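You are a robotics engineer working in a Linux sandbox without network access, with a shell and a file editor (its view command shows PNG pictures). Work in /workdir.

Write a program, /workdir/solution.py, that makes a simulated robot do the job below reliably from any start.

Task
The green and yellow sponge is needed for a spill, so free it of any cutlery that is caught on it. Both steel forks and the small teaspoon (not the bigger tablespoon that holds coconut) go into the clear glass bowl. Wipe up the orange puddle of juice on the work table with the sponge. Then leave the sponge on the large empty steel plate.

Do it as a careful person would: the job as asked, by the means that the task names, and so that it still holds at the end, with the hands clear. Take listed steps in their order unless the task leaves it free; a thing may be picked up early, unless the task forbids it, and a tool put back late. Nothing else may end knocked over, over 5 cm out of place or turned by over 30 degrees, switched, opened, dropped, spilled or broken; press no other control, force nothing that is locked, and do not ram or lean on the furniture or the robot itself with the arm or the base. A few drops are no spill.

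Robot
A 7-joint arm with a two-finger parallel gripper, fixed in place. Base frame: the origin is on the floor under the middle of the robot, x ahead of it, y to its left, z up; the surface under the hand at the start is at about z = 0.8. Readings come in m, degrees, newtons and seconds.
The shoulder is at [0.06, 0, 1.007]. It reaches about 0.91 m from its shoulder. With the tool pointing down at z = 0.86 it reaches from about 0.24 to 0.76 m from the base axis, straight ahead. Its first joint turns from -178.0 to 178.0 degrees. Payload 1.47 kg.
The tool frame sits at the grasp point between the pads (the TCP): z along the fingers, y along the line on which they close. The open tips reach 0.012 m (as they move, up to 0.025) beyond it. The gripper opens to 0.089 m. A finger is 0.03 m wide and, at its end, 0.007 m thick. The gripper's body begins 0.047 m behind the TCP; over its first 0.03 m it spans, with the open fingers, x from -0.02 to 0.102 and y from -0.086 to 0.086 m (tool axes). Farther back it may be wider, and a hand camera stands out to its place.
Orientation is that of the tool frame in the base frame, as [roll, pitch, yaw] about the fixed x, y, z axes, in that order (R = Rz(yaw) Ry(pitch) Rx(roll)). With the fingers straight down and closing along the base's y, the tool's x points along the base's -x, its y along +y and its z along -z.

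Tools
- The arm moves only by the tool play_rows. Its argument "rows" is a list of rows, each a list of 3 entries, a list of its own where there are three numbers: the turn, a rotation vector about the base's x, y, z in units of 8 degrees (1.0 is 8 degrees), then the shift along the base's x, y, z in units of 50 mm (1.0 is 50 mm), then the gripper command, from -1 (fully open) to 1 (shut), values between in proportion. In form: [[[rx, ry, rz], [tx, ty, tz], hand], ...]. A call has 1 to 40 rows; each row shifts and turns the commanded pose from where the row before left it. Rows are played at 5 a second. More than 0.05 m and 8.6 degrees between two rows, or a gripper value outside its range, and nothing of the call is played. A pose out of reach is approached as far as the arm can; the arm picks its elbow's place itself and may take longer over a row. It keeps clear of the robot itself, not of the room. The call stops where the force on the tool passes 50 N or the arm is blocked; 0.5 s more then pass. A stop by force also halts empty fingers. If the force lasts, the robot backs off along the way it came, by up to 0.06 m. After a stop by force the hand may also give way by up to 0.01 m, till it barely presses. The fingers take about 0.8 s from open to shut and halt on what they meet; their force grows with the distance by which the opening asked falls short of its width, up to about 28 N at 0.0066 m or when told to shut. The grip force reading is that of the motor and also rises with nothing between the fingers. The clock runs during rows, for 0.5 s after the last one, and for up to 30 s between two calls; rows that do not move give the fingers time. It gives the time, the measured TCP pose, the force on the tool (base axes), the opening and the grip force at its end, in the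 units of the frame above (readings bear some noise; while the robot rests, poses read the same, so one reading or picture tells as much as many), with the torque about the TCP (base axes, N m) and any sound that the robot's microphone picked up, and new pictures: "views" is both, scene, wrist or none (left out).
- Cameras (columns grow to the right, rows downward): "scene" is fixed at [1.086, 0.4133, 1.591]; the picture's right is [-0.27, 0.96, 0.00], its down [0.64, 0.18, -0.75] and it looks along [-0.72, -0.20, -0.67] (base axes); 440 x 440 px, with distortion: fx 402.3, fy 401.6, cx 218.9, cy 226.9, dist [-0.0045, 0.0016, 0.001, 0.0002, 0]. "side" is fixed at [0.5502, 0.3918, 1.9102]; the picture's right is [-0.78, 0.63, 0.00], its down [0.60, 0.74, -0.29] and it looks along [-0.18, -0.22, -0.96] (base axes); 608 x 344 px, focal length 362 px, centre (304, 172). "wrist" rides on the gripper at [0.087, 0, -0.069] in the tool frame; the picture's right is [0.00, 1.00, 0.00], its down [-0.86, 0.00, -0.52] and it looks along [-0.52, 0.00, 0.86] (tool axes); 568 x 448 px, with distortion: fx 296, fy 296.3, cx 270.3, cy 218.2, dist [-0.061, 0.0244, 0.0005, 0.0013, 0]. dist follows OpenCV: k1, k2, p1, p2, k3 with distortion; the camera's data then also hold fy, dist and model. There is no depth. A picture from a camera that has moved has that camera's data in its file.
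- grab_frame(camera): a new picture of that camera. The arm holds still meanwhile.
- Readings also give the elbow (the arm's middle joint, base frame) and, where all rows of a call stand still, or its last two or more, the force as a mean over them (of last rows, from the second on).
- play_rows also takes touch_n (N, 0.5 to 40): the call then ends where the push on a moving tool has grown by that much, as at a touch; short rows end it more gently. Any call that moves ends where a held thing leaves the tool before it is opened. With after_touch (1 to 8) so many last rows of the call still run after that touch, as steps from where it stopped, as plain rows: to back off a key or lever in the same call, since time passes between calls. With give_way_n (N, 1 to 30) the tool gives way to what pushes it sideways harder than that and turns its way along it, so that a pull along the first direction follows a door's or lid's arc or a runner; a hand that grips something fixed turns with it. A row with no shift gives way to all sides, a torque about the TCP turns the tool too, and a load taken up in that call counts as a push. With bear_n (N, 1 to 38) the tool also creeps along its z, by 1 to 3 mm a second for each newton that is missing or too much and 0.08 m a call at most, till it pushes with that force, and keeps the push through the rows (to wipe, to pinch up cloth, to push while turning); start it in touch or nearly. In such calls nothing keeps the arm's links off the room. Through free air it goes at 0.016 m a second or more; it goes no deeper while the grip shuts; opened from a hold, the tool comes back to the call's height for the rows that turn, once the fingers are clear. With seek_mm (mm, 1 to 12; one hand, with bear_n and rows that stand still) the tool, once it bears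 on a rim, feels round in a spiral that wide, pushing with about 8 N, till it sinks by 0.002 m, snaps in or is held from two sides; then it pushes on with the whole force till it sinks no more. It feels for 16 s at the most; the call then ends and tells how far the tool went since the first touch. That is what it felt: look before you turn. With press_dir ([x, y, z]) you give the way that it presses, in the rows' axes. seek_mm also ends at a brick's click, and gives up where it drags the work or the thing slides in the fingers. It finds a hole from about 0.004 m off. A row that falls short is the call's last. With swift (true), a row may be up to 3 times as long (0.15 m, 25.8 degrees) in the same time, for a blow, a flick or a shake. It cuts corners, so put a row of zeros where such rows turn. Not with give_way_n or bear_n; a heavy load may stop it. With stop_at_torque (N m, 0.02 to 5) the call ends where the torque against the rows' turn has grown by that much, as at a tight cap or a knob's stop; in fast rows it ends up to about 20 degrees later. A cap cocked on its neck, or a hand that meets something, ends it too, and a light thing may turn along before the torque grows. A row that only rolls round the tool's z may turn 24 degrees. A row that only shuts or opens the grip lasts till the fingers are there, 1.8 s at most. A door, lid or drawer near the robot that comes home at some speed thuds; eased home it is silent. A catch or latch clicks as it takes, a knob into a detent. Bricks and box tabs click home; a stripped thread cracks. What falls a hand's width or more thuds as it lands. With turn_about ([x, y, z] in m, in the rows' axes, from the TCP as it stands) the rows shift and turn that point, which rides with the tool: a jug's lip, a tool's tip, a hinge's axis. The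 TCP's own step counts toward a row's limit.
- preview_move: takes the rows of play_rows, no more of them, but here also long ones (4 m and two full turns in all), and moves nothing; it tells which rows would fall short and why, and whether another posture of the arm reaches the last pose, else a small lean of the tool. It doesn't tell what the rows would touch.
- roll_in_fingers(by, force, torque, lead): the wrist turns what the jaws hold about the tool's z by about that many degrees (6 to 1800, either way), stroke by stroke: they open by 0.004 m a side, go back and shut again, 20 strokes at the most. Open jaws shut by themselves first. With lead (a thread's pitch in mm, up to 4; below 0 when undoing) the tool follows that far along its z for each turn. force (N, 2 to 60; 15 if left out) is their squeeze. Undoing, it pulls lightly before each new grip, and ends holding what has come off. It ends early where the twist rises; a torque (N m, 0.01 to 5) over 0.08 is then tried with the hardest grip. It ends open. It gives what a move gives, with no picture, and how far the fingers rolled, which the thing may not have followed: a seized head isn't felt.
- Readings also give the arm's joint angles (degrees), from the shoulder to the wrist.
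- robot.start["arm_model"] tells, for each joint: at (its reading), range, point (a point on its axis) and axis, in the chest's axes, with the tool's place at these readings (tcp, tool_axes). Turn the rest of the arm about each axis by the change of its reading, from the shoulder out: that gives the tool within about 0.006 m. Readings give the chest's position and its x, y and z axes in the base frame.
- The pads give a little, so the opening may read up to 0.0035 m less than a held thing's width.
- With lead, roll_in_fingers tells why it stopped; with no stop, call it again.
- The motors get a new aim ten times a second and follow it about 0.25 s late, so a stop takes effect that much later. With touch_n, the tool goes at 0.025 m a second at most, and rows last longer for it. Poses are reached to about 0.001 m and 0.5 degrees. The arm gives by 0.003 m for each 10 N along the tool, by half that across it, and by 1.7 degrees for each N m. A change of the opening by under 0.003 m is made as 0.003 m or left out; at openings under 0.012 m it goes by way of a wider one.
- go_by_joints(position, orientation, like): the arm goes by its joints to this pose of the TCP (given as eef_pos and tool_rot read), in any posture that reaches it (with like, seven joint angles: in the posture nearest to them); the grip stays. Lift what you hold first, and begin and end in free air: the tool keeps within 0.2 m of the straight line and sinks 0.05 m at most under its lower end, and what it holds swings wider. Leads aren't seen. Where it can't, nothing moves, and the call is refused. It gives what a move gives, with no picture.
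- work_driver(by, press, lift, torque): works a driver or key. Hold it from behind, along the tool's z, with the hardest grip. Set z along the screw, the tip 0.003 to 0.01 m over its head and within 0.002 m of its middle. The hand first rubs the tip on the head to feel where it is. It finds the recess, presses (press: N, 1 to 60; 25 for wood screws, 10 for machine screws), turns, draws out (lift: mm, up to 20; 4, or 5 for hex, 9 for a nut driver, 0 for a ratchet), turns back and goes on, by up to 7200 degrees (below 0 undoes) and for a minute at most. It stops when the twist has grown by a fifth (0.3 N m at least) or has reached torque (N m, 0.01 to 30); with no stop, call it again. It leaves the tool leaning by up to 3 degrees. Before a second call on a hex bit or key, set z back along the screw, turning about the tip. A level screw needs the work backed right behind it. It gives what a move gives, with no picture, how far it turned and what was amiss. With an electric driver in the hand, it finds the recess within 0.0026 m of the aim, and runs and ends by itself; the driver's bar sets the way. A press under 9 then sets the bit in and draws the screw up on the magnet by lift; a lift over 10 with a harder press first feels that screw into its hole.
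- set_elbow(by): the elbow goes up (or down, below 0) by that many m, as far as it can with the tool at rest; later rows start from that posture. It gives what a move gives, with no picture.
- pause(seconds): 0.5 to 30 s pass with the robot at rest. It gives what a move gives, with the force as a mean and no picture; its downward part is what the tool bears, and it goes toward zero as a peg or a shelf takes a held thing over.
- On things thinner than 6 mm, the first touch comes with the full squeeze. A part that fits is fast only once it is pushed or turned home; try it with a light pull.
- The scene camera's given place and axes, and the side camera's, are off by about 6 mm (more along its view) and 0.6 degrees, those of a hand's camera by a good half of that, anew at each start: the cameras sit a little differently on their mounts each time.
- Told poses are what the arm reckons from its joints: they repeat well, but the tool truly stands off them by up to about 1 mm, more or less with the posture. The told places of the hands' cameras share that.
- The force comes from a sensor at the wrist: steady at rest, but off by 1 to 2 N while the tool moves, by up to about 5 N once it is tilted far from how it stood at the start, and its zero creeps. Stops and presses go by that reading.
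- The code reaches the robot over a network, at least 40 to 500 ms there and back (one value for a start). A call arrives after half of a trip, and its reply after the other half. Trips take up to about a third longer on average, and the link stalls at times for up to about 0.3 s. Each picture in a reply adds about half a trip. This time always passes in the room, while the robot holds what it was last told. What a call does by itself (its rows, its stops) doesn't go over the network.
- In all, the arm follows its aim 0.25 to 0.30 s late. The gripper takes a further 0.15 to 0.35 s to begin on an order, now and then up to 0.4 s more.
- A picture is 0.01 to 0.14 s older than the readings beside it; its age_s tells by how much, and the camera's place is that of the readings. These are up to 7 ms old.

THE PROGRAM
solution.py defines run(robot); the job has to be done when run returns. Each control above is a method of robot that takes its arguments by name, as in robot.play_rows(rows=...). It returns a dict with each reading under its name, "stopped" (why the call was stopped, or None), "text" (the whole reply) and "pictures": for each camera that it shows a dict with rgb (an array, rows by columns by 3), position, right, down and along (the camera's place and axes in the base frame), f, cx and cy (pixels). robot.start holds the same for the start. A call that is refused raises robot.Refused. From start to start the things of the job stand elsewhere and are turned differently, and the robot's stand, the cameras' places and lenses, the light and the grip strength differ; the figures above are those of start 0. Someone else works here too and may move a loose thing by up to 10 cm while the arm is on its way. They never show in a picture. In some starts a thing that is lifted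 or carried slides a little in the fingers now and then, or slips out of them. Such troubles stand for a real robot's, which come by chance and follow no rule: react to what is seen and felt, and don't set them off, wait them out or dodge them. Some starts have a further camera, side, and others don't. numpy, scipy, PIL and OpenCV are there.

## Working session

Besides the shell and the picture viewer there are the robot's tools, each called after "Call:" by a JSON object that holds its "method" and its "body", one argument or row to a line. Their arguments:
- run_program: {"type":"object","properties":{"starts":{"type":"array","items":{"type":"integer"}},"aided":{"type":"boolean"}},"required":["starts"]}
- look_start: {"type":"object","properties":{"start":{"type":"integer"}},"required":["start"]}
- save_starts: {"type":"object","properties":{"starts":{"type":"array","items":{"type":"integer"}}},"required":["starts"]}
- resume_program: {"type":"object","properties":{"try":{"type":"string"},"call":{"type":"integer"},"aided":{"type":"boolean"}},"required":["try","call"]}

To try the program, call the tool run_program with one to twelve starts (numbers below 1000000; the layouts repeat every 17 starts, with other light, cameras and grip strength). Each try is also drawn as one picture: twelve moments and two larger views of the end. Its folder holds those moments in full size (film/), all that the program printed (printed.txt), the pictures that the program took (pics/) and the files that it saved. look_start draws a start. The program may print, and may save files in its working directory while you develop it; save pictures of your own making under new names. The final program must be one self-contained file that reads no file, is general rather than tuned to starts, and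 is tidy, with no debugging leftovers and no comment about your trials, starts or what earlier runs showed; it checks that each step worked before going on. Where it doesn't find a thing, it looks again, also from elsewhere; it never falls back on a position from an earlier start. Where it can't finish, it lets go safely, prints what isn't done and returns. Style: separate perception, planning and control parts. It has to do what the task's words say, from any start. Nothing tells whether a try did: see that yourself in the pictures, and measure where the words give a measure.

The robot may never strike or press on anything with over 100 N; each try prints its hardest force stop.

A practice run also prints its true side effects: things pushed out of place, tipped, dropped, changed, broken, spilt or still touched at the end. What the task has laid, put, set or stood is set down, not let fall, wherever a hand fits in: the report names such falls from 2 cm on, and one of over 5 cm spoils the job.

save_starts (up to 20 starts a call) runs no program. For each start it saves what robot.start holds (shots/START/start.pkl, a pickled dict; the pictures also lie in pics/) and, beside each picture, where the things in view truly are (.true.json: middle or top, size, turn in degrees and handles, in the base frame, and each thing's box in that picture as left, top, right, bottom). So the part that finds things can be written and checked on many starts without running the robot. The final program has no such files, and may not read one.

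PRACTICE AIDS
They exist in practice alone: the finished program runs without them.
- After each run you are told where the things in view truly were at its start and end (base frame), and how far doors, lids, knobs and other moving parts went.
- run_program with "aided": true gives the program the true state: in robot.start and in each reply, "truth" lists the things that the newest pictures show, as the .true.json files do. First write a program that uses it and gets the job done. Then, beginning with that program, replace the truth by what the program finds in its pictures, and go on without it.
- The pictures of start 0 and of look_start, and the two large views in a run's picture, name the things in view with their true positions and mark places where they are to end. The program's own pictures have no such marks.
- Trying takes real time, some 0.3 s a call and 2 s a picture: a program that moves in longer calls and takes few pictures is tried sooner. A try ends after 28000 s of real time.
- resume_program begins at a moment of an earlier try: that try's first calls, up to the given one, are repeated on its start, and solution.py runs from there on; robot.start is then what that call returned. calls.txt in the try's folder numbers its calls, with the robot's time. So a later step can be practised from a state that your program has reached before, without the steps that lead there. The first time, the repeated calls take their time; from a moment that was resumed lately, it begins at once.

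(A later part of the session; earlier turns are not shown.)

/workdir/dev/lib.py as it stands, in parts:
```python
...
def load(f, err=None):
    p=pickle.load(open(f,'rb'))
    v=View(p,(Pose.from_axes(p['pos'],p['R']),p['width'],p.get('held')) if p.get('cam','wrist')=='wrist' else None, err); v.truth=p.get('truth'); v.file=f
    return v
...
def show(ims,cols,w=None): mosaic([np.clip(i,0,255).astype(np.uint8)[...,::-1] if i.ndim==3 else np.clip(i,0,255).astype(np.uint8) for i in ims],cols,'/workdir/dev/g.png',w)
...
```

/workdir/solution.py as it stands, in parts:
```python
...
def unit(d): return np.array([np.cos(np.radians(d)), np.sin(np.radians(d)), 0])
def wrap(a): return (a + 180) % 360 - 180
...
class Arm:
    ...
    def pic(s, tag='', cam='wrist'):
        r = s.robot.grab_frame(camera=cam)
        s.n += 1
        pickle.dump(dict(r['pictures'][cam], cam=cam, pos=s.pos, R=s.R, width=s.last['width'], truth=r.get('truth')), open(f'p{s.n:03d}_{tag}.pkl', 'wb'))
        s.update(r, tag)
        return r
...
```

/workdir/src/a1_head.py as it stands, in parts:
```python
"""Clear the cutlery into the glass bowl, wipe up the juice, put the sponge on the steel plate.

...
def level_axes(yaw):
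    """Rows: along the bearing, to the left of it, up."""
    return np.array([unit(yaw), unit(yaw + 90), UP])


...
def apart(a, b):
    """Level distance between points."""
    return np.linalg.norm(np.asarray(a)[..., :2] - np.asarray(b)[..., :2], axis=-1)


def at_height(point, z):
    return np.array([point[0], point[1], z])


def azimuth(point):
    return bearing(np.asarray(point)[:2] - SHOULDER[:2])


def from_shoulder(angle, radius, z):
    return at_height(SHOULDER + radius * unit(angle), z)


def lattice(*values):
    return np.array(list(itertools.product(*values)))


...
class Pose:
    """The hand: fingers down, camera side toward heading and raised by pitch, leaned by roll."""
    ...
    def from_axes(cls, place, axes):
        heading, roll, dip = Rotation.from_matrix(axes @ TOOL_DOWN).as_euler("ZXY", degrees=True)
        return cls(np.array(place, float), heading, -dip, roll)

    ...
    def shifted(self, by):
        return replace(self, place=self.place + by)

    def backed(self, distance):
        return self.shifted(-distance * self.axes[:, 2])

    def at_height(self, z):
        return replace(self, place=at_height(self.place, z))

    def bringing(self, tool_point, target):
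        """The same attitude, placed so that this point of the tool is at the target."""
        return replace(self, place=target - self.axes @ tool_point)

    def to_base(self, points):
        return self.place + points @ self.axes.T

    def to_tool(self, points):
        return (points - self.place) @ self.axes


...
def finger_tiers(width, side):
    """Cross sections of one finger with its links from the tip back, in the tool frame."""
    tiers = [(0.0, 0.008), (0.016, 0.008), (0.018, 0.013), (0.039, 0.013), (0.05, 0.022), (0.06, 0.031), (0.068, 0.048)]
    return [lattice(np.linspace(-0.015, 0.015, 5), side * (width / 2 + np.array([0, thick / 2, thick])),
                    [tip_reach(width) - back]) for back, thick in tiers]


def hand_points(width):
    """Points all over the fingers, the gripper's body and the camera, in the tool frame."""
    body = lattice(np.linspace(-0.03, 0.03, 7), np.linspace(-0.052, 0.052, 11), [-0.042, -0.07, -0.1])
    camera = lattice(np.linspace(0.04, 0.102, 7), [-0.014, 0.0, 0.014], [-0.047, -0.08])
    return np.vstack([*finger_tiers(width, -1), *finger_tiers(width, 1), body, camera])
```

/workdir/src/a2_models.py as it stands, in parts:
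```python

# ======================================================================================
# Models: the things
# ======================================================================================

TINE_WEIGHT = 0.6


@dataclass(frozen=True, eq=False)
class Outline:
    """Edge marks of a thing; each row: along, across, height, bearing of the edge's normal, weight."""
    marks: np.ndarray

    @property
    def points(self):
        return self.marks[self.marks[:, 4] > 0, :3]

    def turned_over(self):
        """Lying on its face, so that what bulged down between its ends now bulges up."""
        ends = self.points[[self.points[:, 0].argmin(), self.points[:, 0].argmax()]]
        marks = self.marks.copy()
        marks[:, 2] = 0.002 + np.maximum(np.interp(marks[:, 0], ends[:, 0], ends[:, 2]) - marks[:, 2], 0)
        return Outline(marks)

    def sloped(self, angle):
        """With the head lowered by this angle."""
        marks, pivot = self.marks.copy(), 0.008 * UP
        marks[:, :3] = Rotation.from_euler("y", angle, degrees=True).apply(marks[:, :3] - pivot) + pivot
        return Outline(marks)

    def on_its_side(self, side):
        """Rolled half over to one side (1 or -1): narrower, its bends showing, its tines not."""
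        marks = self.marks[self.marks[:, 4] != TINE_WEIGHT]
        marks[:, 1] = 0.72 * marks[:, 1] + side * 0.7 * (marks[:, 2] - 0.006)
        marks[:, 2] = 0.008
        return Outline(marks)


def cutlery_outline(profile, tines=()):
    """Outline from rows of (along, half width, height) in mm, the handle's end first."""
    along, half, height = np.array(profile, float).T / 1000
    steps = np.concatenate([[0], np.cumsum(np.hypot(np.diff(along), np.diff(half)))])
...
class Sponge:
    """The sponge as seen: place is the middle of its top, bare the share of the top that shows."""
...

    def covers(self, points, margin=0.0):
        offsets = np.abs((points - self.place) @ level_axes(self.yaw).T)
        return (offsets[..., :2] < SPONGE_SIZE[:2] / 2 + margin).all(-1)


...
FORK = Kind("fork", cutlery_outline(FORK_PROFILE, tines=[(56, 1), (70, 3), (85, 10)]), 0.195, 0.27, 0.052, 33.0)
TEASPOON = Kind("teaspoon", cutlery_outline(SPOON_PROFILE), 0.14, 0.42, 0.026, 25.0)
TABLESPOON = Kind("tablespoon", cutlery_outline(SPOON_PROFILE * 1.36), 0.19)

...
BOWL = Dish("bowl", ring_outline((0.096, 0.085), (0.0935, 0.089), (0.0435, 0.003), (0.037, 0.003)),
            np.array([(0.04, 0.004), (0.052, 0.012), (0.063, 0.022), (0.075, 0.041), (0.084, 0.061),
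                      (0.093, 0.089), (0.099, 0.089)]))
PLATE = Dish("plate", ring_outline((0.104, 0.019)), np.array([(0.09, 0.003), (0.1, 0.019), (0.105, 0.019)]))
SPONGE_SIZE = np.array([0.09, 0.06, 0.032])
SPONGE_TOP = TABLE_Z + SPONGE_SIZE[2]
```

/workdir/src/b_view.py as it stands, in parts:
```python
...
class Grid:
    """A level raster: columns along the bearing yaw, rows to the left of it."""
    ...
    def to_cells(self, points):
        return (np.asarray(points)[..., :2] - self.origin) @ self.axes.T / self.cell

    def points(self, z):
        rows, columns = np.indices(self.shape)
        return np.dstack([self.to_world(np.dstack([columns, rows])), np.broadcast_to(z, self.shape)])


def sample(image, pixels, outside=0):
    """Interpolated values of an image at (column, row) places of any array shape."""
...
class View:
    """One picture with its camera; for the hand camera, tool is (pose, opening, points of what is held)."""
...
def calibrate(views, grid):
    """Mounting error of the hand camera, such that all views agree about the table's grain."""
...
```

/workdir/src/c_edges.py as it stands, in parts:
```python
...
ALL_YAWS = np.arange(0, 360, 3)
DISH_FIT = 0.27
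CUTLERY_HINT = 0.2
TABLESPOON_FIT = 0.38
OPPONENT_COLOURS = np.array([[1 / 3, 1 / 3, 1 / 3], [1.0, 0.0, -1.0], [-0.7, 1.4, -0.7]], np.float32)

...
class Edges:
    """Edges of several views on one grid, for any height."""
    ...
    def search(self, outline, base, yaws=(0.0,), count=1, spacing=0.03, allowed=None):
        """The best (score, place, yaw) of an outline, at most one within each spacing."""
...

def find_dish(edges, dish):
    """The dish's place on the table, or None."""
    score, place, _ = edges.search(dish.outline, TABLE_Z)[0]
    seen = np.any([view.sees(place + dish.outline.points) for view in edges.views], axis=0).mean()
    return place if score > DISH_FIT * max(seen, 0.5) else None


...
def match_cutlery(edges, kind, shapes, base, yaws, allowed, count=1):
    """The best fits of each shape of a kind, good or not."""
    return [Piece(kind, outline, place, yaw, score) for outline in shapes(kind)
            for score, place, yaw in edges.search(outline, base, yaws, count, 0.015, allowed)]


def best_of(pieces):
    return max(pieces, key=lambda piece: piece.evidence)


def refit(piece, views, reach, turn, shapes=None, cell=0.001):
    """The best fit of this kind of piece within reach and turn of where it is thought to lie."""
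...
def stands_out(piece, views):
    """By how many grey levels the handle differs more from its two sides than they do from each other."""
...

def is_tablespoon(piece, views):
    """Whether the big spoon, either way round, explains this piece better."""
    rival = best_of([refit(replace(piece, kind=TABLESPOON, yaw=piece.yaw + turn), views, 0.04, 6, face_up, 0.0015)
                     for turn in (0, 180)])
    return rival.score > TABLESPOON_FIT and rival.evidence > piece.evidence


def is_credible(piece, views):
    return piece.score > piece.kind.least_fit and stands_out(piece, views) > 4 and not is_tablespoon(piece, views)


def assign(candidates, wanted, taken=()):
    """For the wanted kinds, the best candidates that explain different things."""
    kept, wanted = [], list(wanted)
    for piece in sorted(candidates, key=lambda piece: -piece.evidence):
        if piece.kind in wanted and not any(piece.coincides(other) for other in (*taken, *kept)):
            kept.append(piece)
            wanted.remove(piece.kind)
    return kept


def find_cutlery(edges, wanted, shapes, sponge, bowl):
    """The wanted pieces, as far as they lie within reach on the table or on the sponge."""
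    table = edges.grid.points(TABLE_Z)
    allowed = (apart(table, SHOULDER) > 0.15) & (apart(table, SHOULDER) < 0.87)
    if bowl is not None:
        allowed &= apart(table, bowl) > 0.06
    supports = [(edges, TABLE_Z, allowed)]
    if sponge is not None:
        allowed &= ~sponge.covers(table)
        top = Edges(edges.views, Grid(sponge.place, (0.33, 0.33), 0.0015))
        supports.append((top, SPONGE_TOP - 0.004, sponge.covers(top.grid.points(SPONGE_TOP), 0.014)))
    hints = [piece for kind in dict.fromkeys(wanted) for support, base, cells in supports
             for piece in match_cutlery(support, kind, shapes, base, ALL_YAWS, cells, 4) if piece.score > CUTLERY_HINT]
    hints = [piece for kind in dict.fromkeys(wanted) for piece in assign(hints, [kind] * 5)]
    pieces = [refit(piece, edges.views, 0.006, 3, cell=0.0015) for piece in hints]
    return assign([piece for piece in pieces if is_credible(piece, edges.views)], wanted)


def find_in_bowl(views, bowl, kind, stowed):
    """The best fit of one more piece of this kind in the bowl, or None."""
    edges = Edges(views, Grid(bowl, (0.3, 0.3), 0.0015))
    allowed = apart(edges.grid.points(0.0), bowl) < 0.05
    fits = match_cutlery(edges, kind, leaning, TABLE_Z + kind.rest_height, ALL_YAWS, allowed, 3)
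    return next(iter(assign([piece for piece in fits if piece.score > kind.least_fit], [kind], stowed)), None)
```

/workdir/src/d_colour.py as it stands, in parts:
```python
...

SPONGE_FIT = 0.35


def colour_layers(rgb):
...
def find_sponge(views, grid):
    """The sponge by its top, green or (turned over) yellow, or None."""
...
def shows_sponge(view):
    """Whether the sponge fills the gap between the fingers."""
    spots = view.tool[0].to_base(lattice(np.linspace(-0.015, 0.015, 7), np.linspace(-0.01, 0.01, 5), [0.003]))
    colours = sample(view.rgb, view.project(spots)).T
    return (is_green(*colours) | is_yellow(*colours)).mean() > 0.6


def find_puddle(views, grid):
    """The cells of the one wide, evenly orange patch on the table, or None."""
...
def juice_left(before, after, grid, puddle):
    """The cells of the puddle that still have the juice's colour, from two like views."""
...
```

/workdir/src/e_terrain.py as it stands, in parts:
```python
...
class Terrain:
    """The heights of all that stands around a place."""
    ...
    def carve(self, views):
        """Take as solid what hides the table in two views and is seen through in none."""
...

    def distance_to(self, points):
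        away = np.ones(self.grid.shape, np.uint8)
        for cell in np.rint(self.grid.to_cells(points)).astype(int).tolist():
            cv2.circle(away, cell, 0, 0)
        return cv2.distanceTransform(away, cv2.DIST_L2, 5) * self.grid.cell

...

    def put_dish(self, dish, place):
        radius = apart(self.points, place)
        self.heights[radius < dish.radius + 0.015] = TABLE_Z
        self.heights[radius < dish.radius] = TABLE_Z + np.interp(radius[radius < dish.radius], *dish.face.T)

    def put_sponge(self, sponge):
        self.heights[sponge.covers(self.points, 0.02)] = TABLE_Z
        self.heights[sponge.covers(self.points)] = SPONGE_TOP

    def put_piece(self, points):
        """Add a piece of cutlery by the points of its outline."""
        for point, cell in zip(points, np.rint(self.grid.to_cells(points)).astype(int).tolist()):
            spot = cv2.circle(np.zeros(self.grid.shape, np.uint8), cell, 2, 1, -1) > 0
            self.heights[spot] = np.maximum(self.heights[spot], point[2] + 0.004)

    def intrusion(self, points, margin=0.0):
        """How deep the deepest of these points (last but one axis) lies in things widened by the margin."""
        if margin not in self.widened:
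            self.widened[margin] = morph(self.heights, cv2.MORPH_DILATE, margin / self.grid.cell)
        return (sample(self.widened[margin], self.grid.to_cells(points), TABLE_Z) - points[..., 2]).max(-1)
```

```bash
cd /workdir; python3 - <<'E'
s=open('src/c_edges.py').read()
a=s.index("def is_tablespoon"); b=s.index("def assign(")
s=s[:a]+'''def is_credible(piece, views):
    return piece.score > piece.kind.least_fit and stands_out(piece, views) > 4


def as_tablespoon(piece, views):
    """The best fit of the big spoon, either way round, to the same thing."""
    return best_of([refit(replace(piece, kind=TABLESPOON, yaw=piece.yaw + turn), views, 0.04, 6, face_up, 0.0015)
                    for turn in (0, 180)])


'''+s[b:]
a=s.index("def find_cutlery"); b=s.index("def find_in_bowl")
s=s[:a]+'''def cutlery_candidates(edges, kinds, shapes, allowed, sponge):
    """Credible fits of these kinds in the allowed cells, on the table or on the sponge, and of the big spoon."""
    supports = [(edges, TABLE_Z, allowed)]
    if sponge is not None:
        top = Edges(edges.views, Grid(sponge.place, (0.33, 0.33), 0.0015))
        supports = [(edges, TABLE_Z, allowed & ~sponge.covers(edges.grid.points(TABLE_Z))),
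                    (top, SPONGE_TOP - 0.004, sponge.covers(top.grid.points(SPONGE_TOP), 0.014))]
    pieces = []
    for kind in dict.fromkeys(kinds):
        hints = [piece for support, base, cells in supports
                 for piece in match_cutlery(support, kind, shapes, base, ALL_YAWS, cells, 4)]
        pieces += [refit(hint, edges.views, 0.006, 3, cell=0.0015)
                   for hint in assign(hints, [kind] * 5) if hint.score > 0.7 * kind.least_fit]
    pieces += [as_tablespoon(piece, edges.views) for piece in assign(pieces, [FORK, TEASPOON] * 5)]
    return [piece for piece in pieces if is_credible(piece, edges.views)]


'''+s[b:]
s=s.replace("CUTLERY_HINT = 0.2\nTABLESPOON_FIT = 0.38\n","")
open('src/c_edges.py','w').write(s)
s=open('src/a2_models.py').read()
s=s.replace("SPOON_PROFILE * 1.36), 0.19)","SPOON_PROFILE * 1.36), 0.19, 0.33)")
s=s.replace('''    def covers(self''','''    @property
    def points(self):
        half = SPONGE_SIZE[:2] / 2
        box = lattice(np.linspace(-1, 1, 7) * half[0], np.linspace(-1, 1, 5) * half[1], [0.0, -SPONGE_SIZE[2]])
        return self.place + box @ level_axes(self.yaw)

    def covers(self''')
s=s.replace('''    @property
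    def radius(self):
        return self.face[-1, 0]
''','''    @property
    def radius(self):
        return self.face[-1, 0]

    def points(self, place):
        square = lattice(*[np.linspace(-self.radius, self.radius, 21)] * 2, [0.0])
        return place + square[np.linalg.norm(square, axis=1) <= self.radius]
''')
open('src/a2_models.py','w').write(s)
s=open('src/e_terrain.py').read()
s=s.replace("        self.heights[radius < dish.radius + 0.015] = TABLE_Z\n","").replace("        self.heights[sponge.covers(self.points, 0.02)] = TABLE_Z\n","")
a=s.index("    def distance_to"); b=s.index("    def put_dish")
s=s[:a]+'''    def near(self, points, margin):
        """The cells within the margin of any of these points."""
        cells = np.zeros(self.grid.shape, np.uint8)
        for cell in np.rint(self.grid.to_cells(points)).astype(int).tolist():
            cv2.circle(cells, cell, round(margin / self.grid.cell), 1, -1)
        return cells > 0

    def clear(self, points):
        """Forget what was carved around things whose shape is known."""
        self.heights[self.near(points, 0.024)] = TABLE_Z

'''+s[b:]
s=s.replace('''        for point, cell in zip(points, np.rint(self.grid.to_cells(points)).astype(int).tolist()):
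            spot = cv2.circle(np.zeros(self.grid.shape, np.uint8), cell, 2, 1, -1) > 0
''','''        for point in points:
            spot = self.near([point], 0.005)
''')
s+='''
# ======================================================================================
# Perception: what is known of the table
# ======================================================================================

class Scene:
    """The last known places of the things of the job."""
    CLOSE_RANGE = 0.18

    def __init__(self):
        self.dishes = {BOWL: None, PLATE: None}
        self.sponge = None
        self.puddle = None
        self.loose = []
        self.stowed = []
        self.tablespoon = []
        self.survey_views = []
        self.surveyed_points = np.empty((0, 3))

    def missing(self, besides=()):
        """The kinds of cutlery that are not in the bowl, nor among these pieces."""
        kinds = [FORK, FORK, TEASPOON]
        for piece in (*self.stowed, *besides):
            kinds.remove(piece.kind)
        return kinds

    def note_dish(self, dish, place):
        """What lies in the bowl goes where the bowl goes."""
        if dish is BOWL and self.stowed:
            self.stowed = [replace(piece, place=piece.place + place - self.dishes[BOWL]) for piece in self.stowed]
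        self.dishes[dish] = place

    def note_survey(self, views, grid):
        self.loose = []
        self.note(views, grid, np.ones(grid.shape, bool), face_up if not self.survey_views else any_way_up)
        self.survey_views, self.surveyed_points = views, self.known_points()

    def note_close_look(self, views, place):
        self.loose = [piece for piece in self.loose if apart(piece.place, place) > self.CLOSE_RANGE - 0.02]
        grid = Grid(place, (0.58, 0.58), 0.0015)
        self.note(views, grid, apart(grid.points(TABLE_Z), place) < self.CLOSE_RANGE, any_way_up)

    def note(self, views, grid, allowed, shapes):
        """Take in all that these views show of the allowed cells."""
        edges, table = Edges(views, grid), grid.points(TABLE_Z)
        for dish in self.dishes:
            place = find_dish(edges, dish, allowed)
            if place is not None:
                self.note_dish(dish, place)
        sponge = find_sponge(views, grid)
        if sponge is not None or (self.sponge is not None and grid.value_at(allowed, self.sponge.place)):
            self.sponge = sponge
        if self.puddle is None:
            wet = find_puddle(views, grid)
            self.puddle = None if wet is None else table[wet]
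        wanted = self.missing(besides=self.loose)
        if wanted:
            allowed = allowed & (apart(table, SHOULDER) > 0.15) & (apart(table, SHOULDER) < 0.87)
            if self.dishes[BOWL] is not None:
                allowed &= apart(table, self.dishes[BOWL]) > 0.07
            known = [replace(piece, score=np.inf) for piece in self.tablespoon]
            found = assign(known + cutlery_candidates(edges, wanted, shapes, allowed, sponge), [*wanted, TABLESPOON],
                           taken=self.loose + self.stowed)
            self.tablespoon = [piece for piece in found if piece.kind is TABLESPOON]
            self.loose += [piece for piece in found if piece.kind is not TABLESPOON]

    def known_points(self):
        """Points all over the things whose shape is known."""
        things = [dish.points(place) for dish, place in self.dishes.items() if place is not None]
        things += [thing.points for thing in (self.sponge, *self.loose, *self.stowed) if thing is not None]
        return np.vstack([np.empty((0, 3)), *things])

    def terrain(self, centre, views, leaving_out=None):
        """What stands around a place: the known things but one, and whatever else the views show."""
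        terrain = Terrain(centre)
        if views:
            terrain.carve(views)
            terrain.clear(np.vstack([self.surveyed_points, self.known_points()]))
        for dish, place in self.dishes.items():
            if place is not None:
                terrain.put_dish(dish, place)
        if self.sponge is not None and self.sponge is not leaving_out:
            terrain.put_sponge(self.sponge)
        for piece in self.loose + self.stowed:
            if piece is not leaving_out:
                terrain.put_piece(piece.points)
        return terrain

'''
open('src/e_terrain.py','w').write(s)
s=open('src/c_edges.py').read()
s=s.replace('''def find_dish(edges, dish):''','''def find_dish(edges, dish, allowed=None):''').replace("edges.search(dish.outline, TABLE_Z)[0]","edges.search(dish.outline, TABLE_Z, allowed=allowed)[0]")
open('src/c_edges.py','w').write(s)
s=open('src/b_view.py').read()
s=s.replace('''    def points(self, z):''','''    def value_at(self, layer, point):
        return sample(layer.astype(np.float32), self.to_cells(point))

    def points(self, z):''')
open('src/b_view.py','w').write(s)
E
cat > src/f_plan.py <<'E'

# ======================================================================================
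# Planning
# ======================================================================================

CRUISE_Z = 1.02
PINCH_OPENING = 0.026
RELEASE_OPENING = 0.022
SPONGE_SQUEEZE = 0.045


def in_reach(pose):
    """A rough test by the place of the wrist."""
    outward = unit(azimuth(pose.place))
    wrist = pose.backed(0.247).place - 0.076 * outward - SHOULDER
    return np.linalg.norm(wrist) < 0.633 and wrist @ outward > 0.1


def within_reach(pose):
    """The nearest pose further in or further out that the arm reaches."""
    outward = unit(azimuth(pose.place))
    options = (pose.shifted(shift * outward) for shift in sorted(np.arange(-30, 31) / 100, key=abs))
    return next((option for option in options if in_reach(option)), pose)


def between(start, goal, step, turn):
    """Poses from start to goal, both included, on a sweep about the shoulder."""
    ends = np.array([[azimuth(pose.place), apart(pose.place, SHOULDER), pose.place[2], pose.heading, pose.pitch,
                      pose.roll] for pose in (start, goal)])
    change = ends[1] - ends[0]
    length = np.linalg.norm([np.radians(change[0]) * ends[:, 1].max(), *change[1:3]])
    count = int(max(1, np.ceil(length / step), np.ceil(np.linalg.norm(change[3:]) / turn)))
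    return [Pose(from_shoulder(*values[:3]), *values[3:]) for values in np.linspace(*ends, count + 1)]


def route(start, goal):
    """Stops on the way between two high poses: the arm swings and turns at the smaller radius."""
    radii = [apart(pose.place, SHOULDER) for pose in (start, goal)]
    goal = replace(goal, heading=azimuth(goal.place) + wrap(goal.heading - azimuth(goal.place)))
    if apart(start.place, goal.place) < 0.12 and abs(start.heading - goal.heading) < 45:
        return [goal]
    radius = np.clip(min(radii), 0.36, 0.58)
    return [replace(pose, place=from_shoulder(azimuth(pose.place), radius, max(pose.place[2], CRUISE_Z)))
            for pose in (start, goal)] + [goal]


def survey_stations(middle, number):
    """Looks straight down over the table; each further survey looks from other places."""
    offsets = np.array([-60, -45, -28, -12, 4, 20, 36, 50]) * (1 + 0.2 * number)
    radii = [(0.38, 0.56), (0.62, 0.33), (0.46, 0.65)][number % 3]
    return [Pose(from_shoulder(middle + offset, radii[k % 2], 1.17), middle + offset, CAMERA_DOWN_PITCH)
            for k, offset in enumerate(offsets)]


def overhead(place, turns=(0, 60, -60, 90, -90)):
    """A look straight down at a place, which the fingers do not hide."""
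    options = [Pose(place, heading, CAMERA_DOWN_PITCH).bringing(
        CAMERA_ON_TOOL, at_height(place - 0.06 * unit(heading), TABLE_Z + 0.34))
        for heading in azimuth(place) + np.array(turns)]
    return next((option for option in options if in_reach(option)), within_reach(options[0]))


def past_the_sponge(place):
    """A look down at a place over the front edge of the held sponge."""
    heading = azimuth(place) + 60
    return within_reach(Pose(at_height(place - 0.055 * unit(heading), CRUISE_Z), heading))


def crowding(terrain, pose, hand, floor):
    """A cost for the hand meeting, or coming close to, anything above the floor on its way in to a pose."""
    points = np.vstack([pose.backed(distance).to_base(hand) for distance in (0.0, 0.03, 0.06)])
    points[:, 2] = np.maximum(points[:, 2], floor + 0.004)
    touching, close = (terrain.intrusion(points, margin) for margin in (0.003, 0.012))
    return (touching > 0) * min(5 + 100 * touching, 8) + (close > 0) * 2


@dataclass(frozen=True)
class Pinch:
    """A way to take a piece: how far toward its head, and how the hand is turned and leaned to it."""
    along: float
    turn: float
    pitch: float
    roll: float

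    def pose(self, piece):
        """The pose where the open finger tips just touch what the piece lies on."""
        tips = np.vstack([finger_tiers(PINCH_OPENING, side)[0] for side in (-1, 1)])
        pose = Pose(piece.spot(self.along), piece.yaw + self.turn, self.pitch, self.roll)
        return pose.backed((pose.to_base(tips)[:, 2].min() - piece.place[2]) / pose.axes[2, 2])

    @property
    def awkwardness(self):
        return (abs(self.along + 0.015) / 0.015 + 2.5 * (self.turn == 0) + abs(self.pitch) / 8
                + (self.pitch < 0) + abs(self.roll) / 3)


def plan_pinches(piece, terrain, failed):
    """Ways to take a piece, the best first; after failed ones, room counts for more."""
    hand, leans, ranked = hand_points(PINCH_OPENING), (0, 12, -12, 22, -22), []
    offsets = [along for along in (-0.015, -0.03, 0.0, -0.045) if along > -0.27 * piece.kind.length]
    for pinch in itertools.starmap(Pinch, itertools.product(offsets, (180, 0), (*leans, 32), leans)):
        pose = pinch.pose(piece)
        if in_reach(pose) and in_reach(pose.backed(0.11)):
            room = (1 + len(failed)) * crowding(terrain, pose, hand, piece.place[2])
            ranked.append((pinch.awkwardness + room + 4 * failed.count(pinch), pinch))
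    return [pinch for _, pinch in sorted(ranked, key=lambda entry: entry[0])]


def plan_into_bowl(kind, held, level_pitch, bowl, terrain, shunned):
    """Poses that lay a held piece as deep in the bowl as it goes, the best first."""
    hand, middle, ranked = hand_points(RELEASE_OPENING), (held.min(0) + held.max(0)) / 2, []
    for turn, less in itertools.product(range(-180, 180, 20), (0, 8, 16)):
        heading = azimuth(bowl) + turn
        pose = Pose(bowl, heading, level_pitch + kind.rest_slope - less).bringing(middle, bowl)
        shifts = lattice(np.arange(0, 0.05, 0.004), np.arange(-2, 3) * 0.012, [0.0]) @ level_axes(heading)
        rises = np.maximum(terrain.intrusion(shifts[:, None] + pose.to_base(held)),
                           terrain.intrusion(shifts[:, None] + pose.to_base(hand), 0.006))
        pose = pose.shifted(shifts[rises.argmin()] + rises.min() * UP)
        if in_reach(pose) and in_reach(pose.shifted(0.13 * UP)):
            tried = sum(abs(wrap(heading - other)) < 50 for other in shunned)
            ranked.append((rises.min() + abs(turn) / 30000 + max(pose.pitch - 40, 0) / 1500 + 0.03 * tried, pose))
    return [pose for _, pose in sorted(ranked, key=lambda entry: entry[0])]


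def sponge_grip(sponge, turn, along=0.0):
    return Pose(at_height(sponge.place + along * unit(sponge.yaw), SPONGE_TOP + 0.002), sponge.yaw + turn)


def plan_sponge_grips(sponge, terrain):
    """Ways (turn, along) to take the sponge across its width, the best first."""
    def cost(way):
        pose = sponge_grip(sponge, *way)
        return (crowding(terrain, pose, hand_points(FULLY_OPEN), TABLE_Z + 0.01) + 200 * abs(way[1])
                + abs(wrap(pose.heading - azimuth(pose.place))) / 180)

    return sorted(itertools.product((0, 180), (0.0, -0.015, 0.015)), key=cost)


def plan_wipe(wet, held, terrain):
    """Corners of a path to and fro over the wet points that keeps the held sponge off other things."""
    body, options = np.vstack([held, hand_points(SPONGE_SQUEEZE)]), []
    for turn in range(-90, 91, 15):
        heading = azimuth(wet.mean(0)) + turn
        axes = level_axes(heading)
        local = wet @ axes.T
        middle, half = (local.max(0) + local.min(0)) / 2, (local.max(0) - local.min(0)) / 2
        length, width = max(half[0] + 0.01, 0.035), max(half[1] - 0.01, 0.01)
        corners, swept = [], np.zeros(len(wet), bool)
        for number, across in enumerate(np.linspace(-width, width, int(np.ceil(width / 0.0125)) + 1)):
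            lane = middle + lattice(np.linspace(-length, length, 15) * (-1) ** number, [across], [0.0])
            poses = [Pose(at_height(spot, SPONGE_TOP + 0.006), heading) for spot in lane @ axes]
            free = [k for k, pose in enumerate(poses) if terrain.intrusion(pose.to_base(body), 0.012) < 0]
            if len(free) > 3 and free[-1] - free[0] == len(free) - 1:
                corners += [poses[free[0]], poses[free[-1]]]
                swept |= (np.abs(local[:, None, :2] - lane[free, :2]) < (0.015, 0.015)).all(2).any(1)
        if corners and all(in_reach(pose) for pose in corners):
            options.append((swept.mean() - 0.004 * len(corners) - half[1], corners))
    return max(options, key=lambda option: option[0])[1] if options else []


def plan_onto_plate(held, plate, terrain):
    """Poses that set the held sponge on the plate, the best first."""
    hand, ranked = hand_points(0.08), []
    bottom = np.array([*held[:, :2].mean(0), held[:, 2].max()])
    for inset, pitch, turn in itertools.product((0.0, 0.015, 0.03), (0, 10, 20), (0, 45, -45, 90, -90)):
        spot = plate - inset * unit(azimuth(plate)) + PLATE.face[0, 1] * UP
        pose = Pose(plate, azimuth(plate) + turn, pitch).bringing(bottom, spot)
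        if in_reach(pose) and in_reach(pose.backed(0.06)):
            ranked.append((100 * inset + pitch / 2 + abs(turn) / 180 + crowding(terrain, pose, hand, TABLE_Z + 0.02), pose))
    return [pose for _, pose in sorted(ranked, key=lambda entry: entry[0])]

E
cat > src/g_control.py <<'E'

# ======================================================================================
# Control
# ======================================================================================

class Setback(Exception):
    """A step did not work; it may after a new look."""


class Arm:
    """Moves the hand, and knows its pose and what it holds."""

    def __init__(self, robot):
        self.robot, self.reading = robot, robot.start
        self.finger_command = float(np.clip(1 - 2 * self.reading["width"] / FULLY_OPEN, -1, 1))
        self.mounting = None
        self.held = None

    @property
    def pose(self):
        """The hand's pose; its heading counts whole turns as the last joint does."""
        axes = Rotation.from_euler("xyz", self.reading["tool_rot"], degrees=True).as_matrix()
        pose = Pose.from_axes(self.reading["eef_pos"], axes)
        by_joint = azimuth(pose.place) - self.reading["joint angles"][6]
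        return replace(pose, heading=by_joint + wrap(pose.heading - by_joint))

    @property
    def tips_z(self):
        tips = [finger_tiers(self.reading["width"], side)[0] for side in (-1, 1)]
        return self.pose.to_base(np.vstack(tips))[:, 2].min()

    @property
    def is_gripping(self):
        return self.reading["width"] > 0.0012 and self.reading["grip_force"] > 2.5

    def rows(self, path):
        return [[(Rotation.from_matrix(b.axes @ a.axes.T).as_rotvec(degrees=True) / 8).tolist(),
                 ((b.place - a.place) / 0.05).tolist(), self.finger_command] for a, b in zip(path, path[1:])]

    def path(self, goals, step):
        path = [self.pose]
        for goal in goals:
            path += between(path[-1], goal, step, 7.0)[1:]
        return path

    def play(self, path, **options):
        """Follow a path; tell whether a touch that was asked for ended it."""
        rows = self.rows(path)
        for first in range(0, len(rows), 40):
            self.reading = self.robot.play_rows(rows=rows[first:first + 40], **options)
            stop, aim = self.reading["stopped"], path[min(first + 40, len(rows))]
            if self.held is not None and not self.is_gripping:
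                raise Setback("what the hand held has slipped out")
            if stop and "touch_n" in options and "changed by" in stop:
                return True
            if stop:
                raise Setback(f"the arm was stopped: {stop}")
            if apart(self.pose.place, aim.place) > 0.012 or abs(wrap(self.pose.heading - aim.heading)) > 6:
                raise Setback("the arm fell short of a pose")
        return False

    def move(self, goal, step=0.025, **options):
        """Go to a pose nearby, turning the short way."""
        heading = self.pose.heading + wrap(goal.heading - self.pose.heading)
        return self.play(self.path([replace(goal, heading=heading)], step), **options)

    def feel_down(self, goal, step, force):
        """Go toward a pose until the hand touches something; tell whether it did."""
        return self.move(goal, step, touch_n=force)

    def rise(self):
        if self.pose.place[2] < CRUISE_Z - 0.01:
            self.move(within_reach(self.pose.at_height(CRUISE_Z)))

    def withdraw(self):
        """Back out along the fingers, then go up."""
        if self.pose.place[2] < CRUISE_Z - 0.05:
            self.move(self.pose.backed(0.04), 0.012)
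        self.rise()

    def travel(self, goal):
        """Go high over everything to a pose, or to the nearest one above it."""
        self.rise()
        above = within_reach(goal.backed(max(CRUISE_Z - goal.place[2], 0) / -goal.axes[2, 2]))
        self.play(self.path(route(self.pose, above), 0.04 if self.held is None else 0.025))

    def take_posture(self, goal):
        """Go to a high pose with the elbow up."""
        try:
            orientation = Rotation.from_matrix(goal.axes).as_euler("xyz", degrees=True)
            self.reading = self.robot.go_by_joints(position=goal.place.tolist(), orientation=orientation.tolist(),
                                                   like=[azimuth(goal.place), -30, 0, 120, 0, 60, 0])
        except self.robot.Refused:
            self.travel(goal)

    def reaches(self, goal):
        """Ask the robot whether it can go to a low pose by the usual way."""
        stops = route(self.pose, within_reach(goal.backed((CRUISE_Z - goal.place[2]) / -goal.axes[2, 2])))
        goal = replace(goal, heading=stops[-1].heading)
        path = [self.pose]
        for stop in (*stops, goal):
            path += between(path[-1], stop, 0.1, 25.0)[1:]
        return "fall short" not in self.robot.preview_move(rows=self.rows(path))["text"]

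    def grip(self, width):
        self.finger_command = float(np.clip(1 - 2 * width / FULLY_OPEN, -1, 1))
        self.reading = self.robot.play_rows(rows=[[[0, 0, 0], [0, 0, 0], self.finger_command]] * 2)

    def release(self, width):
        self.held = None
        self.grip(width)

    def rub(self, corners, force):
        """Slide along these corners, bearing down with this force."""
        for corner in corners:
            self.move(corner.at_height(self.pose.place[2]), 0.008, bear_n=force)

    def look(self):
        picture = self.robot.grab_frame(camera="wrist")["pictures"]["wrist"]
        return View(picture, (self.pose, self.reading["width"], self.held), self.mounting)

    def look_from(self, pose):
        self.travel(pose)
        return self.look()

E
cat > src/h_job.py <<'E'

# ======================================================================================
# The job
# ======================================================================================

class Hopeless(Exception):
    """A step cannot be done, and trying again will not help."""


class Job:
    SURVEYS = 4
    ATTEMPTS = 10

    def __init__(self, robot):
        self.robot, self.arm, self.scene = robot, Arm(robot), Scene()
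        self.surveys = 0
        self.focus = None           # where the last step went on, to be looked at after a setback
        self.taken_at = None        # the pose at which the held thing was taken
        self.failed_pinches = []
        self.wet_look = None        # the puddle before the first wipe

    # ---- looking ----

    def survey(self):
        """Look over the whole table, starting from where the start pictures show the sponge."""
        if self.surveys == self.SURVEYS:
            raise Hopeless("it was not found anywhere on the table")
        fixed = [View(picture) for name, picture in self.robot.start["pictures"].items() if name == "scene"]
        hint = self.scene.sponge or find_sponge(fixed, Grid(SHOULDER + (0.3, 0, 0), (0.8, 1.4), 0.003))
        middle = azimuth(self.robot.start["eef_pos"] if hint is None else hint.place)
        stations = survey_stations(middle, self.surveys)[::-1 if azimuth(self.arm.pose.place) > middle else 1]
        self.surveys += 1
        self.arm.rise()
        self.arm.grip(0.012)
        self.arm.take_posture(stations[0])
        views = [self.arm.look()]
        for station in stations[1:]:
            self.arm.move(within_reach(station), 0.04)
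            views.append(self.arm.look())
        grid = Grid(from_shoulder(middle, 0.48, TABLE_Z), (0.9, 1.6), 0.002, middle)
        if self.arm.mounting is None:
            self.arm.mounting = calibrate(views, grid)
        self.scene.note_survey(views, grid)

    def find(self, getter):
        """Survey the table until the scene knows a thing."""
        while getter() is None:
            self.survey()
        return getter()

    def look_around(self, place):
        views = [self.arm.look_from(overhead(place, [turn])) for turn in (-60, 60)]
        self.scene.note_close_look(views, place)
        return views

    def dish_shift(self, dish):
        """Look for a dish from where the hand is; tell how far it is from where it was, or None."""
        old = self.scene.dishes[dish]
        edges = Edges([self.arm.look()], Grid(old, (0.5, 0.5), 0.002))
        place = find_dish(edges, dish, apart(edges.grid.points(TABLE_Z), old) < 0.14)
        if place is None:
            return None
        self.scene.note_dish(dish, place)
        return place - old

    def go_over(self, dish, plan):
        """Bring what is held above its planned pose in a dish that is seen to be there; give that pose."""
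        for _ in range(4):
            pose = self.first_in_reach(plan(self.scene.dishes[dish]))
            self.arm.travel(pose.at_height(CRUISE_Z))
            shift = self.dish_shift(dish)
            if shift is None:
                self.look_around(self.scene.dishes[dish])
            elif np.linalg.norm(shift) < 0.015:
                return pose.shifted(shift)
        self.scene.dishes[dish] = None
        raise Setback(f"the {dish.name} is not where it was")

    def is_still_there(self, dish):
        shift = self.dish_shift(dish)
        return shift is not None and np.linalg.norm(shift) < 0.015

    def first_in_reach(self, options, pose_of=lambda pose: pose):
        for option in options[:15]:
            if self.arm.reaches(pose_of(option)):
                return option
        raise Setback("no pose for it is within reach")

    # ---- cutlery ----

    def stow_cutlery(self):
        while self.scene.missing():
            self.find(lambda: self.scene.dishes[BOWL])
            piece = self.find(self.next_piece)
            piece, pinch = self.pick_up(piece)
            self.put_in_bowl(piece, pinch)

    def next_piece(self):
        """What lies on the sponge comes first, the fork before the spoon."""
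        return max(self.scene.loose, key=lambda piece: (piece.place[2], piece.kind.length), default=None)

    def pick_up(self, known):
        arm, self.focus = self.arm, known.place
        arm.grip(PINCH_OPENING)
        view = arm.look_from(overhead(known.place))
        piece = refit(known, [view], 0.012, 6, cell=0.0015)
        if piece.score < 0.8 * piece.kind.least_fit:
            raise Setback(f"the {piece.kind.name} is not where it was")
        terrain = self.scene.terrain(piece.place, [*self.scene.survey_views, view], leaving_out=known)
        pinch = self.first_in_reach(plan_pinches(piece, terrain, self.failed_pinches), lambda way: way.pose(piece))
        arm.travel(pinch.pose(piece))
        arm.move(pinch.pose(piece).backed(0.11))
        piece = self.follow(piece)
        arm.move(pinch.pose(piece).backed(0.1))
        if arm.feel_down(pinch.pose(piece).backed(0.016), 0.005, 3.5):
            self.failed_pinches.append(pinch)
            raise Setback(f"something is in the way of the {piece.kind.name}")
        piece = self.follow(piece)
        pose = pinch.pose(piece)
        arm.move(pose.backed(0.012), 0.005)
        arm.feel_down(pose.backed(TABLE_Z - piece.place[2] - 0.005), 0.001, 1.5)
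        on_sponge = arm.tips_z > TABLE_Z + 0.015
        arm.move(arm.pose.backed(0.0035 if on_sponge else 0.0008))
        arm.grip(0.0)
        if not arm.is_gripping:
            self.failed_pinches.append(pinch)
            raise Setback(f"the fingers missed the {piece.kind.name}")
        self.scene.loose.remove(known)
        self.taken_at, self.focus, arm.held = arm.pose, None, arm.pose.to_tool(piece.points)
        arm.withdraw()
        return piece, pinch

    def follow(self, piece):
        """Look again at a piece under the hand."""
        piece = refit(piece, [self.arm.look()], 0.008, 3)
        if piece.score < 0.45 * piece.kind.least_fit:
            raise Setback(f"the {piece.kind.name} has been moved")
        return piece

    def put_in_bowl(self, piece, pinch):
        arm, shunned = self.arm, []

        def plan(bowl):
            terrain = self.scene.terrain(bowl, self.scene.survey_views)
            return plan_into_bowl(piece.kind, arm.held, pinch.pitch, bowl, terrain, shunned)

        for slack in (0.015, 0.02, 0.025, 0.035):
            pose = self.go_over(BOWL, plan)
            arm.move(pose.shifted(0.1 * UP))
            if not arm.feel_down(pose.shifted(0.02 * UP), 0.005, 3.5):
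                arm.feel_down(pose.shifted(-0.015 * UP), 0.002, 2.0)
            if self.is_still_there(BOWL) and arm.pose.place[2] < pose.place[2] + slack:
                break
            shunned.append(pose.heading)
            arm.rise()
        else:
            raise Setback(f"the {piece.kind.name} does not go down into the bowl")
        laid = laid_piece(piece, arm.pose, arm.held, pinch)
        self.failed_pinches, self.focus = [], self.scene.dishes[BOWL]
        arm.release(RELEASE_OPENING)
        arm.withdraw()
        self.check_bowl(laid)

    def check_bowl(self, laid):
        """See that a piece let go in the bowl has stayed in it."""
        bowl = self.scene.dishes[BOWL]
        seen = find_in_bowl([self.arm.look_from(overhead(bowl))], bowl, laid.kind, self.scene.stowed)
        if seen is None:
            self.look_around(bowl)
        if laid.kind in self.scene.missing(besides=self.scene.loose):
            self.scene.stowed.append(seen or laid)

    # ---- sponge ----

    def take_sponge(self):
        arm = self.arm
        if arm.held is not None:
            return
        known = self.find(lambda: self.scene.sponge)
        self.focus = known.place
        view = arm.look_from(overhead(known.place))
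        sponge = self.follow_sponge(known, view, 0.02)
        if sponge.bare < 0.93:
            raise Setback("something still lies on the sponge")
        terrain = self.scene.terrain(sponge.place, [*self.scene.survey_views, view], leaving_out=known)
        way = self.first_in_reach(plan_sponge_grips(sponge, terrain), lambda way: sponge_grip(sponge, *way))
        arm.grip(FULLY_OPEN)
        arm.travel(sponge_grip(sponge, *way))
        arm.move(sponge_grip(sponge, *way).backed(0.06))
        sponge = self.follow_sponge(sponge, arm.look(), 0.01)
        arm.move(sponge_grip(sponge, *way).backed(0.035))
        if arm.feel_down(sponge_grip(sponge, *way), 0.005, 3.5):
            raise Setback("something is in the way of the sponge")
        sponge = self.follow_sponge(sponge, arm.look(), 0.012)
        arm.grip(SPONGE_SQUEEZE)
        if not arm.is_gripping:
            raise Setback("the fingers missed the sponge")
        self.scene.sponge = None
        self.taken_at, self.focus, arm.held = arm.pose, None, arm.pose.to_tool(sponge.points)
        arm.withdraw()

    @staticmethod
    def follow_sponge(known, view, tolerance):
        sponge = find_sponge([view], Grid(known.place, (0.3, 0.3), 0.002))
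        if sponge is None or apart(sponge.place, known.place) > tolerance:
            raise Setback("the sponge has been moved")
        return replace(sponge, yaw=known.yaw + wrap(sponge.yaw - known.yaw, 180))

    def wipe_juice(self):
        arm = self.arm
        middle = self.find(lambda: self.scene.puddle).mean(0)
        grid = Grid(middle, (0.22, 0.22), 0.001)
        self.take_sponge()
        for _ in range(5):
            view = arm.look_from(past_the_sponge(middle))
            if not shows_sponge(view):
                arm.release(FULLY_OPEN)
                raise Setback("the sponge is not in the hand")
            if self.wet_look is None:
                wet = find_puddle([view], grid)
                if wet is None:
                    self.scene.puddle = None
                    raise Setback("the puddle is not where it was seen")
                self.wet_look = (view, wet)
            else:
                wet = juice_left(self.wet_look[0], view, grid, self.wet_look[1])
            if wet.sum() * grid.cell ** 2 < DROP_AREA:
                return
            self.wipe(grid.points(TABLE_Z)[wet][::5])
        raise Hopeless("some juice does not come off")

    def wipe(self, wet):
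        arm = self.arm
        corners = plan_wipe(wet, arm.held, self.scene.terrain(wet.mean(0), views=[]))
        if not corners:
            raise Hopeless("there is no room for the sponge")
        arm.travel(corners[0])
        arm.move(corners[0].shifted(0.035 * UP))
        if not arm.feel_down(corners[0].shifted(-0.012 * UP), 0.002, 3.0) or arm.pose.place[2] > SPONGE_TOP + 0.02:
            raise Setback("the sponge did not come down on the table")
        arm.rub(corners[1:], 5.0)
        arm.withdraw()

    def park_sponge(self):
        arm = self.arm
        while not self.sponge_is_parked():
            self.find(lambda: self.scene.dishes[PLATE])
            self.take_sponge()
            for _ in range(4):
                pose = self.go_over(PLATE, lambda plate: plan_onto_plate(
                    arm.held, plate, self.scene.terrain(plate, self.scene.survey_views)))
                arm.move(pose.shifted(0.05 * UP))
                arm.feel_down(pose.shifted(-0.015 * UP), 0.003, 2.5)
                if self.is_still_there(PLATE) and arm.pose.place[2] < pose.place[2] + 0.018:
                    break
                arm.rise()
            else:
                raise Setback("the sponge does not go down on the plate")
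            self.focus = self.scene.dishes[PLATE]
            arm.release(0.08)
            arm.withdraw()
            arm.travel(overhead(self.focus))
            self.scene.note_close_look([arm.look()], self.focus)
            if not self.sponge_is_parked():
                raise Setback("the sponge is not seen on the plate")

    def sponge_is_parked(self):
        sponge, plate = self.scene.sponge, self.scene.dishes[PLATE]
        return sponge is not None and plate is not None and apart(sponge.points, plate).max() < PLATE.radius

    # ---- setbacks ----

    def let_go(self):
        """Set down what is held where it was taken, and get clear."""
        arm = self.arm
        if arm.held is not None and arm.is_gripping:
            self.focus = self.taken_at.place
            arm.travel(self.taken_at)
            arm.move(self.taken_at.backed(0.05))
            arm.feel_down(self.taken_at.at_height(TABLE_Z + 0.02), 0.002, 3.0)
        if self.focus is None:
            self.focus = arm.pose.place
        arm.release(min(max(arm.reading["width"] + 0.015, PINCH_OPENING), FULLY_OPEN))
        arm.withdraw()

    def recover(self):
        """Get clear, and look afresh at where the trouble was."""
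        self.let_go()
        views, bowl = self.look_around(self.focus), self.scene.dishes[BOWL]
        if bowl is not None and apart(bowl, self.focus) < Scene.CLOSE_RANGE:
            for kind in self.scene.missing(besides=self.scene.loose):
                seen = find_in_bowl(views, bowl, kind, self.scene.stowed)
                self.scene.stowed += [] if seen is None else [seen]
        self.focus = None

    def persist(self, step):
        """Do a step, looking again after each setback; give what went wrong if it stays undone."""
        trouble = None
        for _ in range(self.ATTEMPTS):
            try:
                if trouble is not None:
                    self.recover()
                step()
                return None
            except (Setback, self.robot.Refused) as error:
                trouble = error
            except Hopeless as error:
                return error
        return trouble


def run(robot):
    job = Job(robot)
    steps = [(job.stow_cutlery, "put the forks and the teaspoon into the bowl"),
             (job.wipe_juice, "wipe up the juice"),
             (job.park_sponge, "leave the sponge on the plate")]
    for step, aim in steps:
        trouble = job.persist(step)
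        if trouble is not None:
            print(f"Not done: {aim} ({trouble}).")
            job.persist(job.let_go)
E
python3 - <<'E'
s=open('/workdir/src/f_plan.py').read()
s=s.replace('''def sponge_grip(''','''def laid_piece(piece, pose, held, pinch):
    """The held piece as it lies when let go at this pose."""
    slope = (pose.pitch - pinch.pitch) * (1 if pinch.turn else -1)
    laid = replace(piece, outline=piece.outline.sloped(slope), yaw=pose.heading - pinch.turn)
    return replace(laid, place=laid.place + pose.to_base(held).mean(0) - laid.points.mean(0))


def sponge_grip(''')
open('/workdir/src/f_plan.py','w').write(s)
s=open('/workdir/src/d_colour.py').read()
s=s.replace("SPONGE_FIT = 0.35\n","SPONGE_FIT = 0.35\nDROP_AREA = 0.005 ** 2\n")
open('/workdir/src/d_colour.py','w').write(s)
E
cat > dev/hooks.py <<'E'


# ---------------- development hooks ----------------
import pickle as _pk, traceback as _tb, time as _time
_LOG = open('log.txt', 'w'); _N = [0]; _ARM = [None]
def _log(*a):
    t = _ARM[0].reading['t'] if _ARM[0] else 0
    print('%6.1f' % t, *a, file=_LOG, flush=True)
def _fmt(x):
    if isinstance(x, Piece): return '%s(%.2f %s %.0f o%d)' % (x.kind.name, x.score, x.place.round(3).tolist(), wrap(x.yaw), x.outline is not x.kind.outline)
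    if isinstance(x, Pose): return 'Pose(%s h%.0f p%.0f r%.0f)' % (x.place.round(3).tolist(), x.heading, x.pitch, x.roll)
    if isinstance(x, Sponge): return 'Sponge(%s %.0f %.2f)' % (x.place.round(3).tolist(), x.yaw, x.bare)
    if isinstance(x, np.ndarray): return str(x.round(3).tolist()) if x.size < 7 else 'arr(%d)' % (x.sum() if x.dtype == bool else len(x))
    if isinstance(x, (list, tuple)): return '[' + ' '.join(_fmt(i) for i in x[:5]) + ']'
    if isinstance(x, (float, np.floating)): return '%.3f' % x
    return str(x)[:90]
def _wrap(owner, name, extra=None):
    f = owner[name] if isinstance(owner, dict) else getattr(owner, name)
    def g(*a, **k):
        r = f(*a, **k); _log(name, _fmt(r) if r is not None or not extra else '', extra(*a) if extra else ''); return r
    if isinstance(owner, dict): owner[name] = g
    else: setattr(owner, name, g)
def _look(self):
    import sys
    _ARM[0] = self
    r = self.robot.grab_frame(camera='wrist'); p = r['pictures']['wrist']; _N[0] += 1
    fr = sys._getframe(1)
    while fr.f_code.co_name in ('look_from', '<listcomp>', 'g'): fr = fr.f_back
    tag = fr.f_code.co_name.replace('_', '')
    _pk.dump(dict(p, cam='wrist', pos=self.pose.place, R=self.pose.axes, width=self.reading['width'], held=self.held, truth=r.get('truth')), open('p%03d_%s.pkl' % (_N[0], tag), 'wb'))
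    if self.mounting is not None: np.save('cal.npy', self.mounting)
    if tag != 'survey': _log('   pic', _N[0], tag, ' '.join('%s%s' % (t['name'][:4], np.round(t['centre'], 3).tolist()) for t in r.get('truth') or [] if t['name'] in ('fork', 'teaspoon', 'sponge') and apart(t['centre'], self.pose.place) < 0.12))
    return View(p, (self.pose, self.reading['width'], self.held), self.mounting)
Arm.look = _look
_st = lambda a, *x: '%s F%s w%.4f g%.1f' % (_fmt(a.pose), a.reading['wrist_force'], a.reading['width'], a.reading['grip_force'])
_wrap(Arm, 'feel_down', lambda a, goal, *x: _st(a) + ' goal z %.3f' % goal.place[2]); _wrap(Arm, 'grip', _st); _wrap(Arm, 'rub', _st)
for _n in ('follow', 'first_in_reach', 'dish_shift', 'go_over'): _wrap(Job, _n)
for _n in ('find_in_bowl', 'find_sponge', 'find_puddle', 'juice_left', 'plan_wipe'): _wrap(globals(), _n)
_wrap(Scene, 'note', lambda s, *a: '%s %s %s %s' % (_fmt(list(s.dishes.values())), _fmt(s.loose), _fmt(s.tablespoon), _fmt(s.puddle.mean(0)) if s.puddle is not None else None))
_reaches = Arm.reaches
def _r(self, goal):
    ok = _reaches(self, goal)
    if not ok: _log('   unreachable', _fmt(goal))
    return ok
Arm.reaches = _r
def _si(self, msg):
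    Exception.__init__(self, msg); a = _ARM[0]; _log('SETBACK', msg, _st(a) if a else ''); print('setback t=%.0f pic%d:' % (a.reading['t'] if a else 0, _N[0]), msg[:80])
Setback.__init__ = _si
_run = run
def run(robot):
    try: _run(robot)
    except Exception: _log(_tb.format_exc()); print(_tb.format_exc()[-700:])
    _log('END cpu', _time.process_time())
E
cat > dev/build.sh <<'E'
#!/bin/bash
cd /workdir; cat src/*.py > solution.py
for f in "$@"; do cat dev/$f.py >> solution.py; done
python3 -m pyflakes solution.py 2>/dev/null; python3 -c "exec(open('solution.py').read())"; wc -l solution.py
E
chmod +x dev/build.sh; dev/build.sh hooks
python3 - <<'E'
import glob,pickle,os
os.chdir('/workdir')
exec(open('dev/lib.py').read())
import json
for k in range(17):
    p=pickle.load(open(f'shots/{k}/start.pkl','rb')); s=find_sponge([View(p['pictures']['scene'])],Grid(SHOULDER+(0.3,0,0),(0.8,1.4),0.003))
    T=[t for t in json.load(open(glob.glob(f'shots/{k}/pics/*scene.true.json')[0]))['things'] if t['name']=='sponge']
    print(k,None if s is None else round(apart(s.place,T[0]['centre'])*1000),round(azimuth(T[0]['centre'])),round(azimuth(p['eef_pos'])),end=' | ')
E
rm -f log.txt
```

```text
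1536 solution.py
0 16 41 63 | 1 2 48 74 | 2 9 48 86 | 3 12 48 92 | 4 23 41 -13 | 5 11 41 39 | 6 1 48 22 | 7 6 -4 8 | 8 26 -4 -7 | 9 17 6 -33 | 10 12 -4 -29 | 11 7 48 84 | 12 29 48 48 | 13 7 48 91 | 14 6 -4 -10 | 15 4 48 80 | 16 38 56 11 | 
```

```bash
cd /workdir; wc -l src/*.py
```

```text
  122 src/a1_head.py
  151 src/a2_models.py
  178 src/b_view.py
  168 src/c_edges.py
   75 src/d_colour.py
  165 src/e_terrain.py
  178 src/f_plan.py
  125 src/g_control.py
  321 src/h_job.py
 1483 total
```

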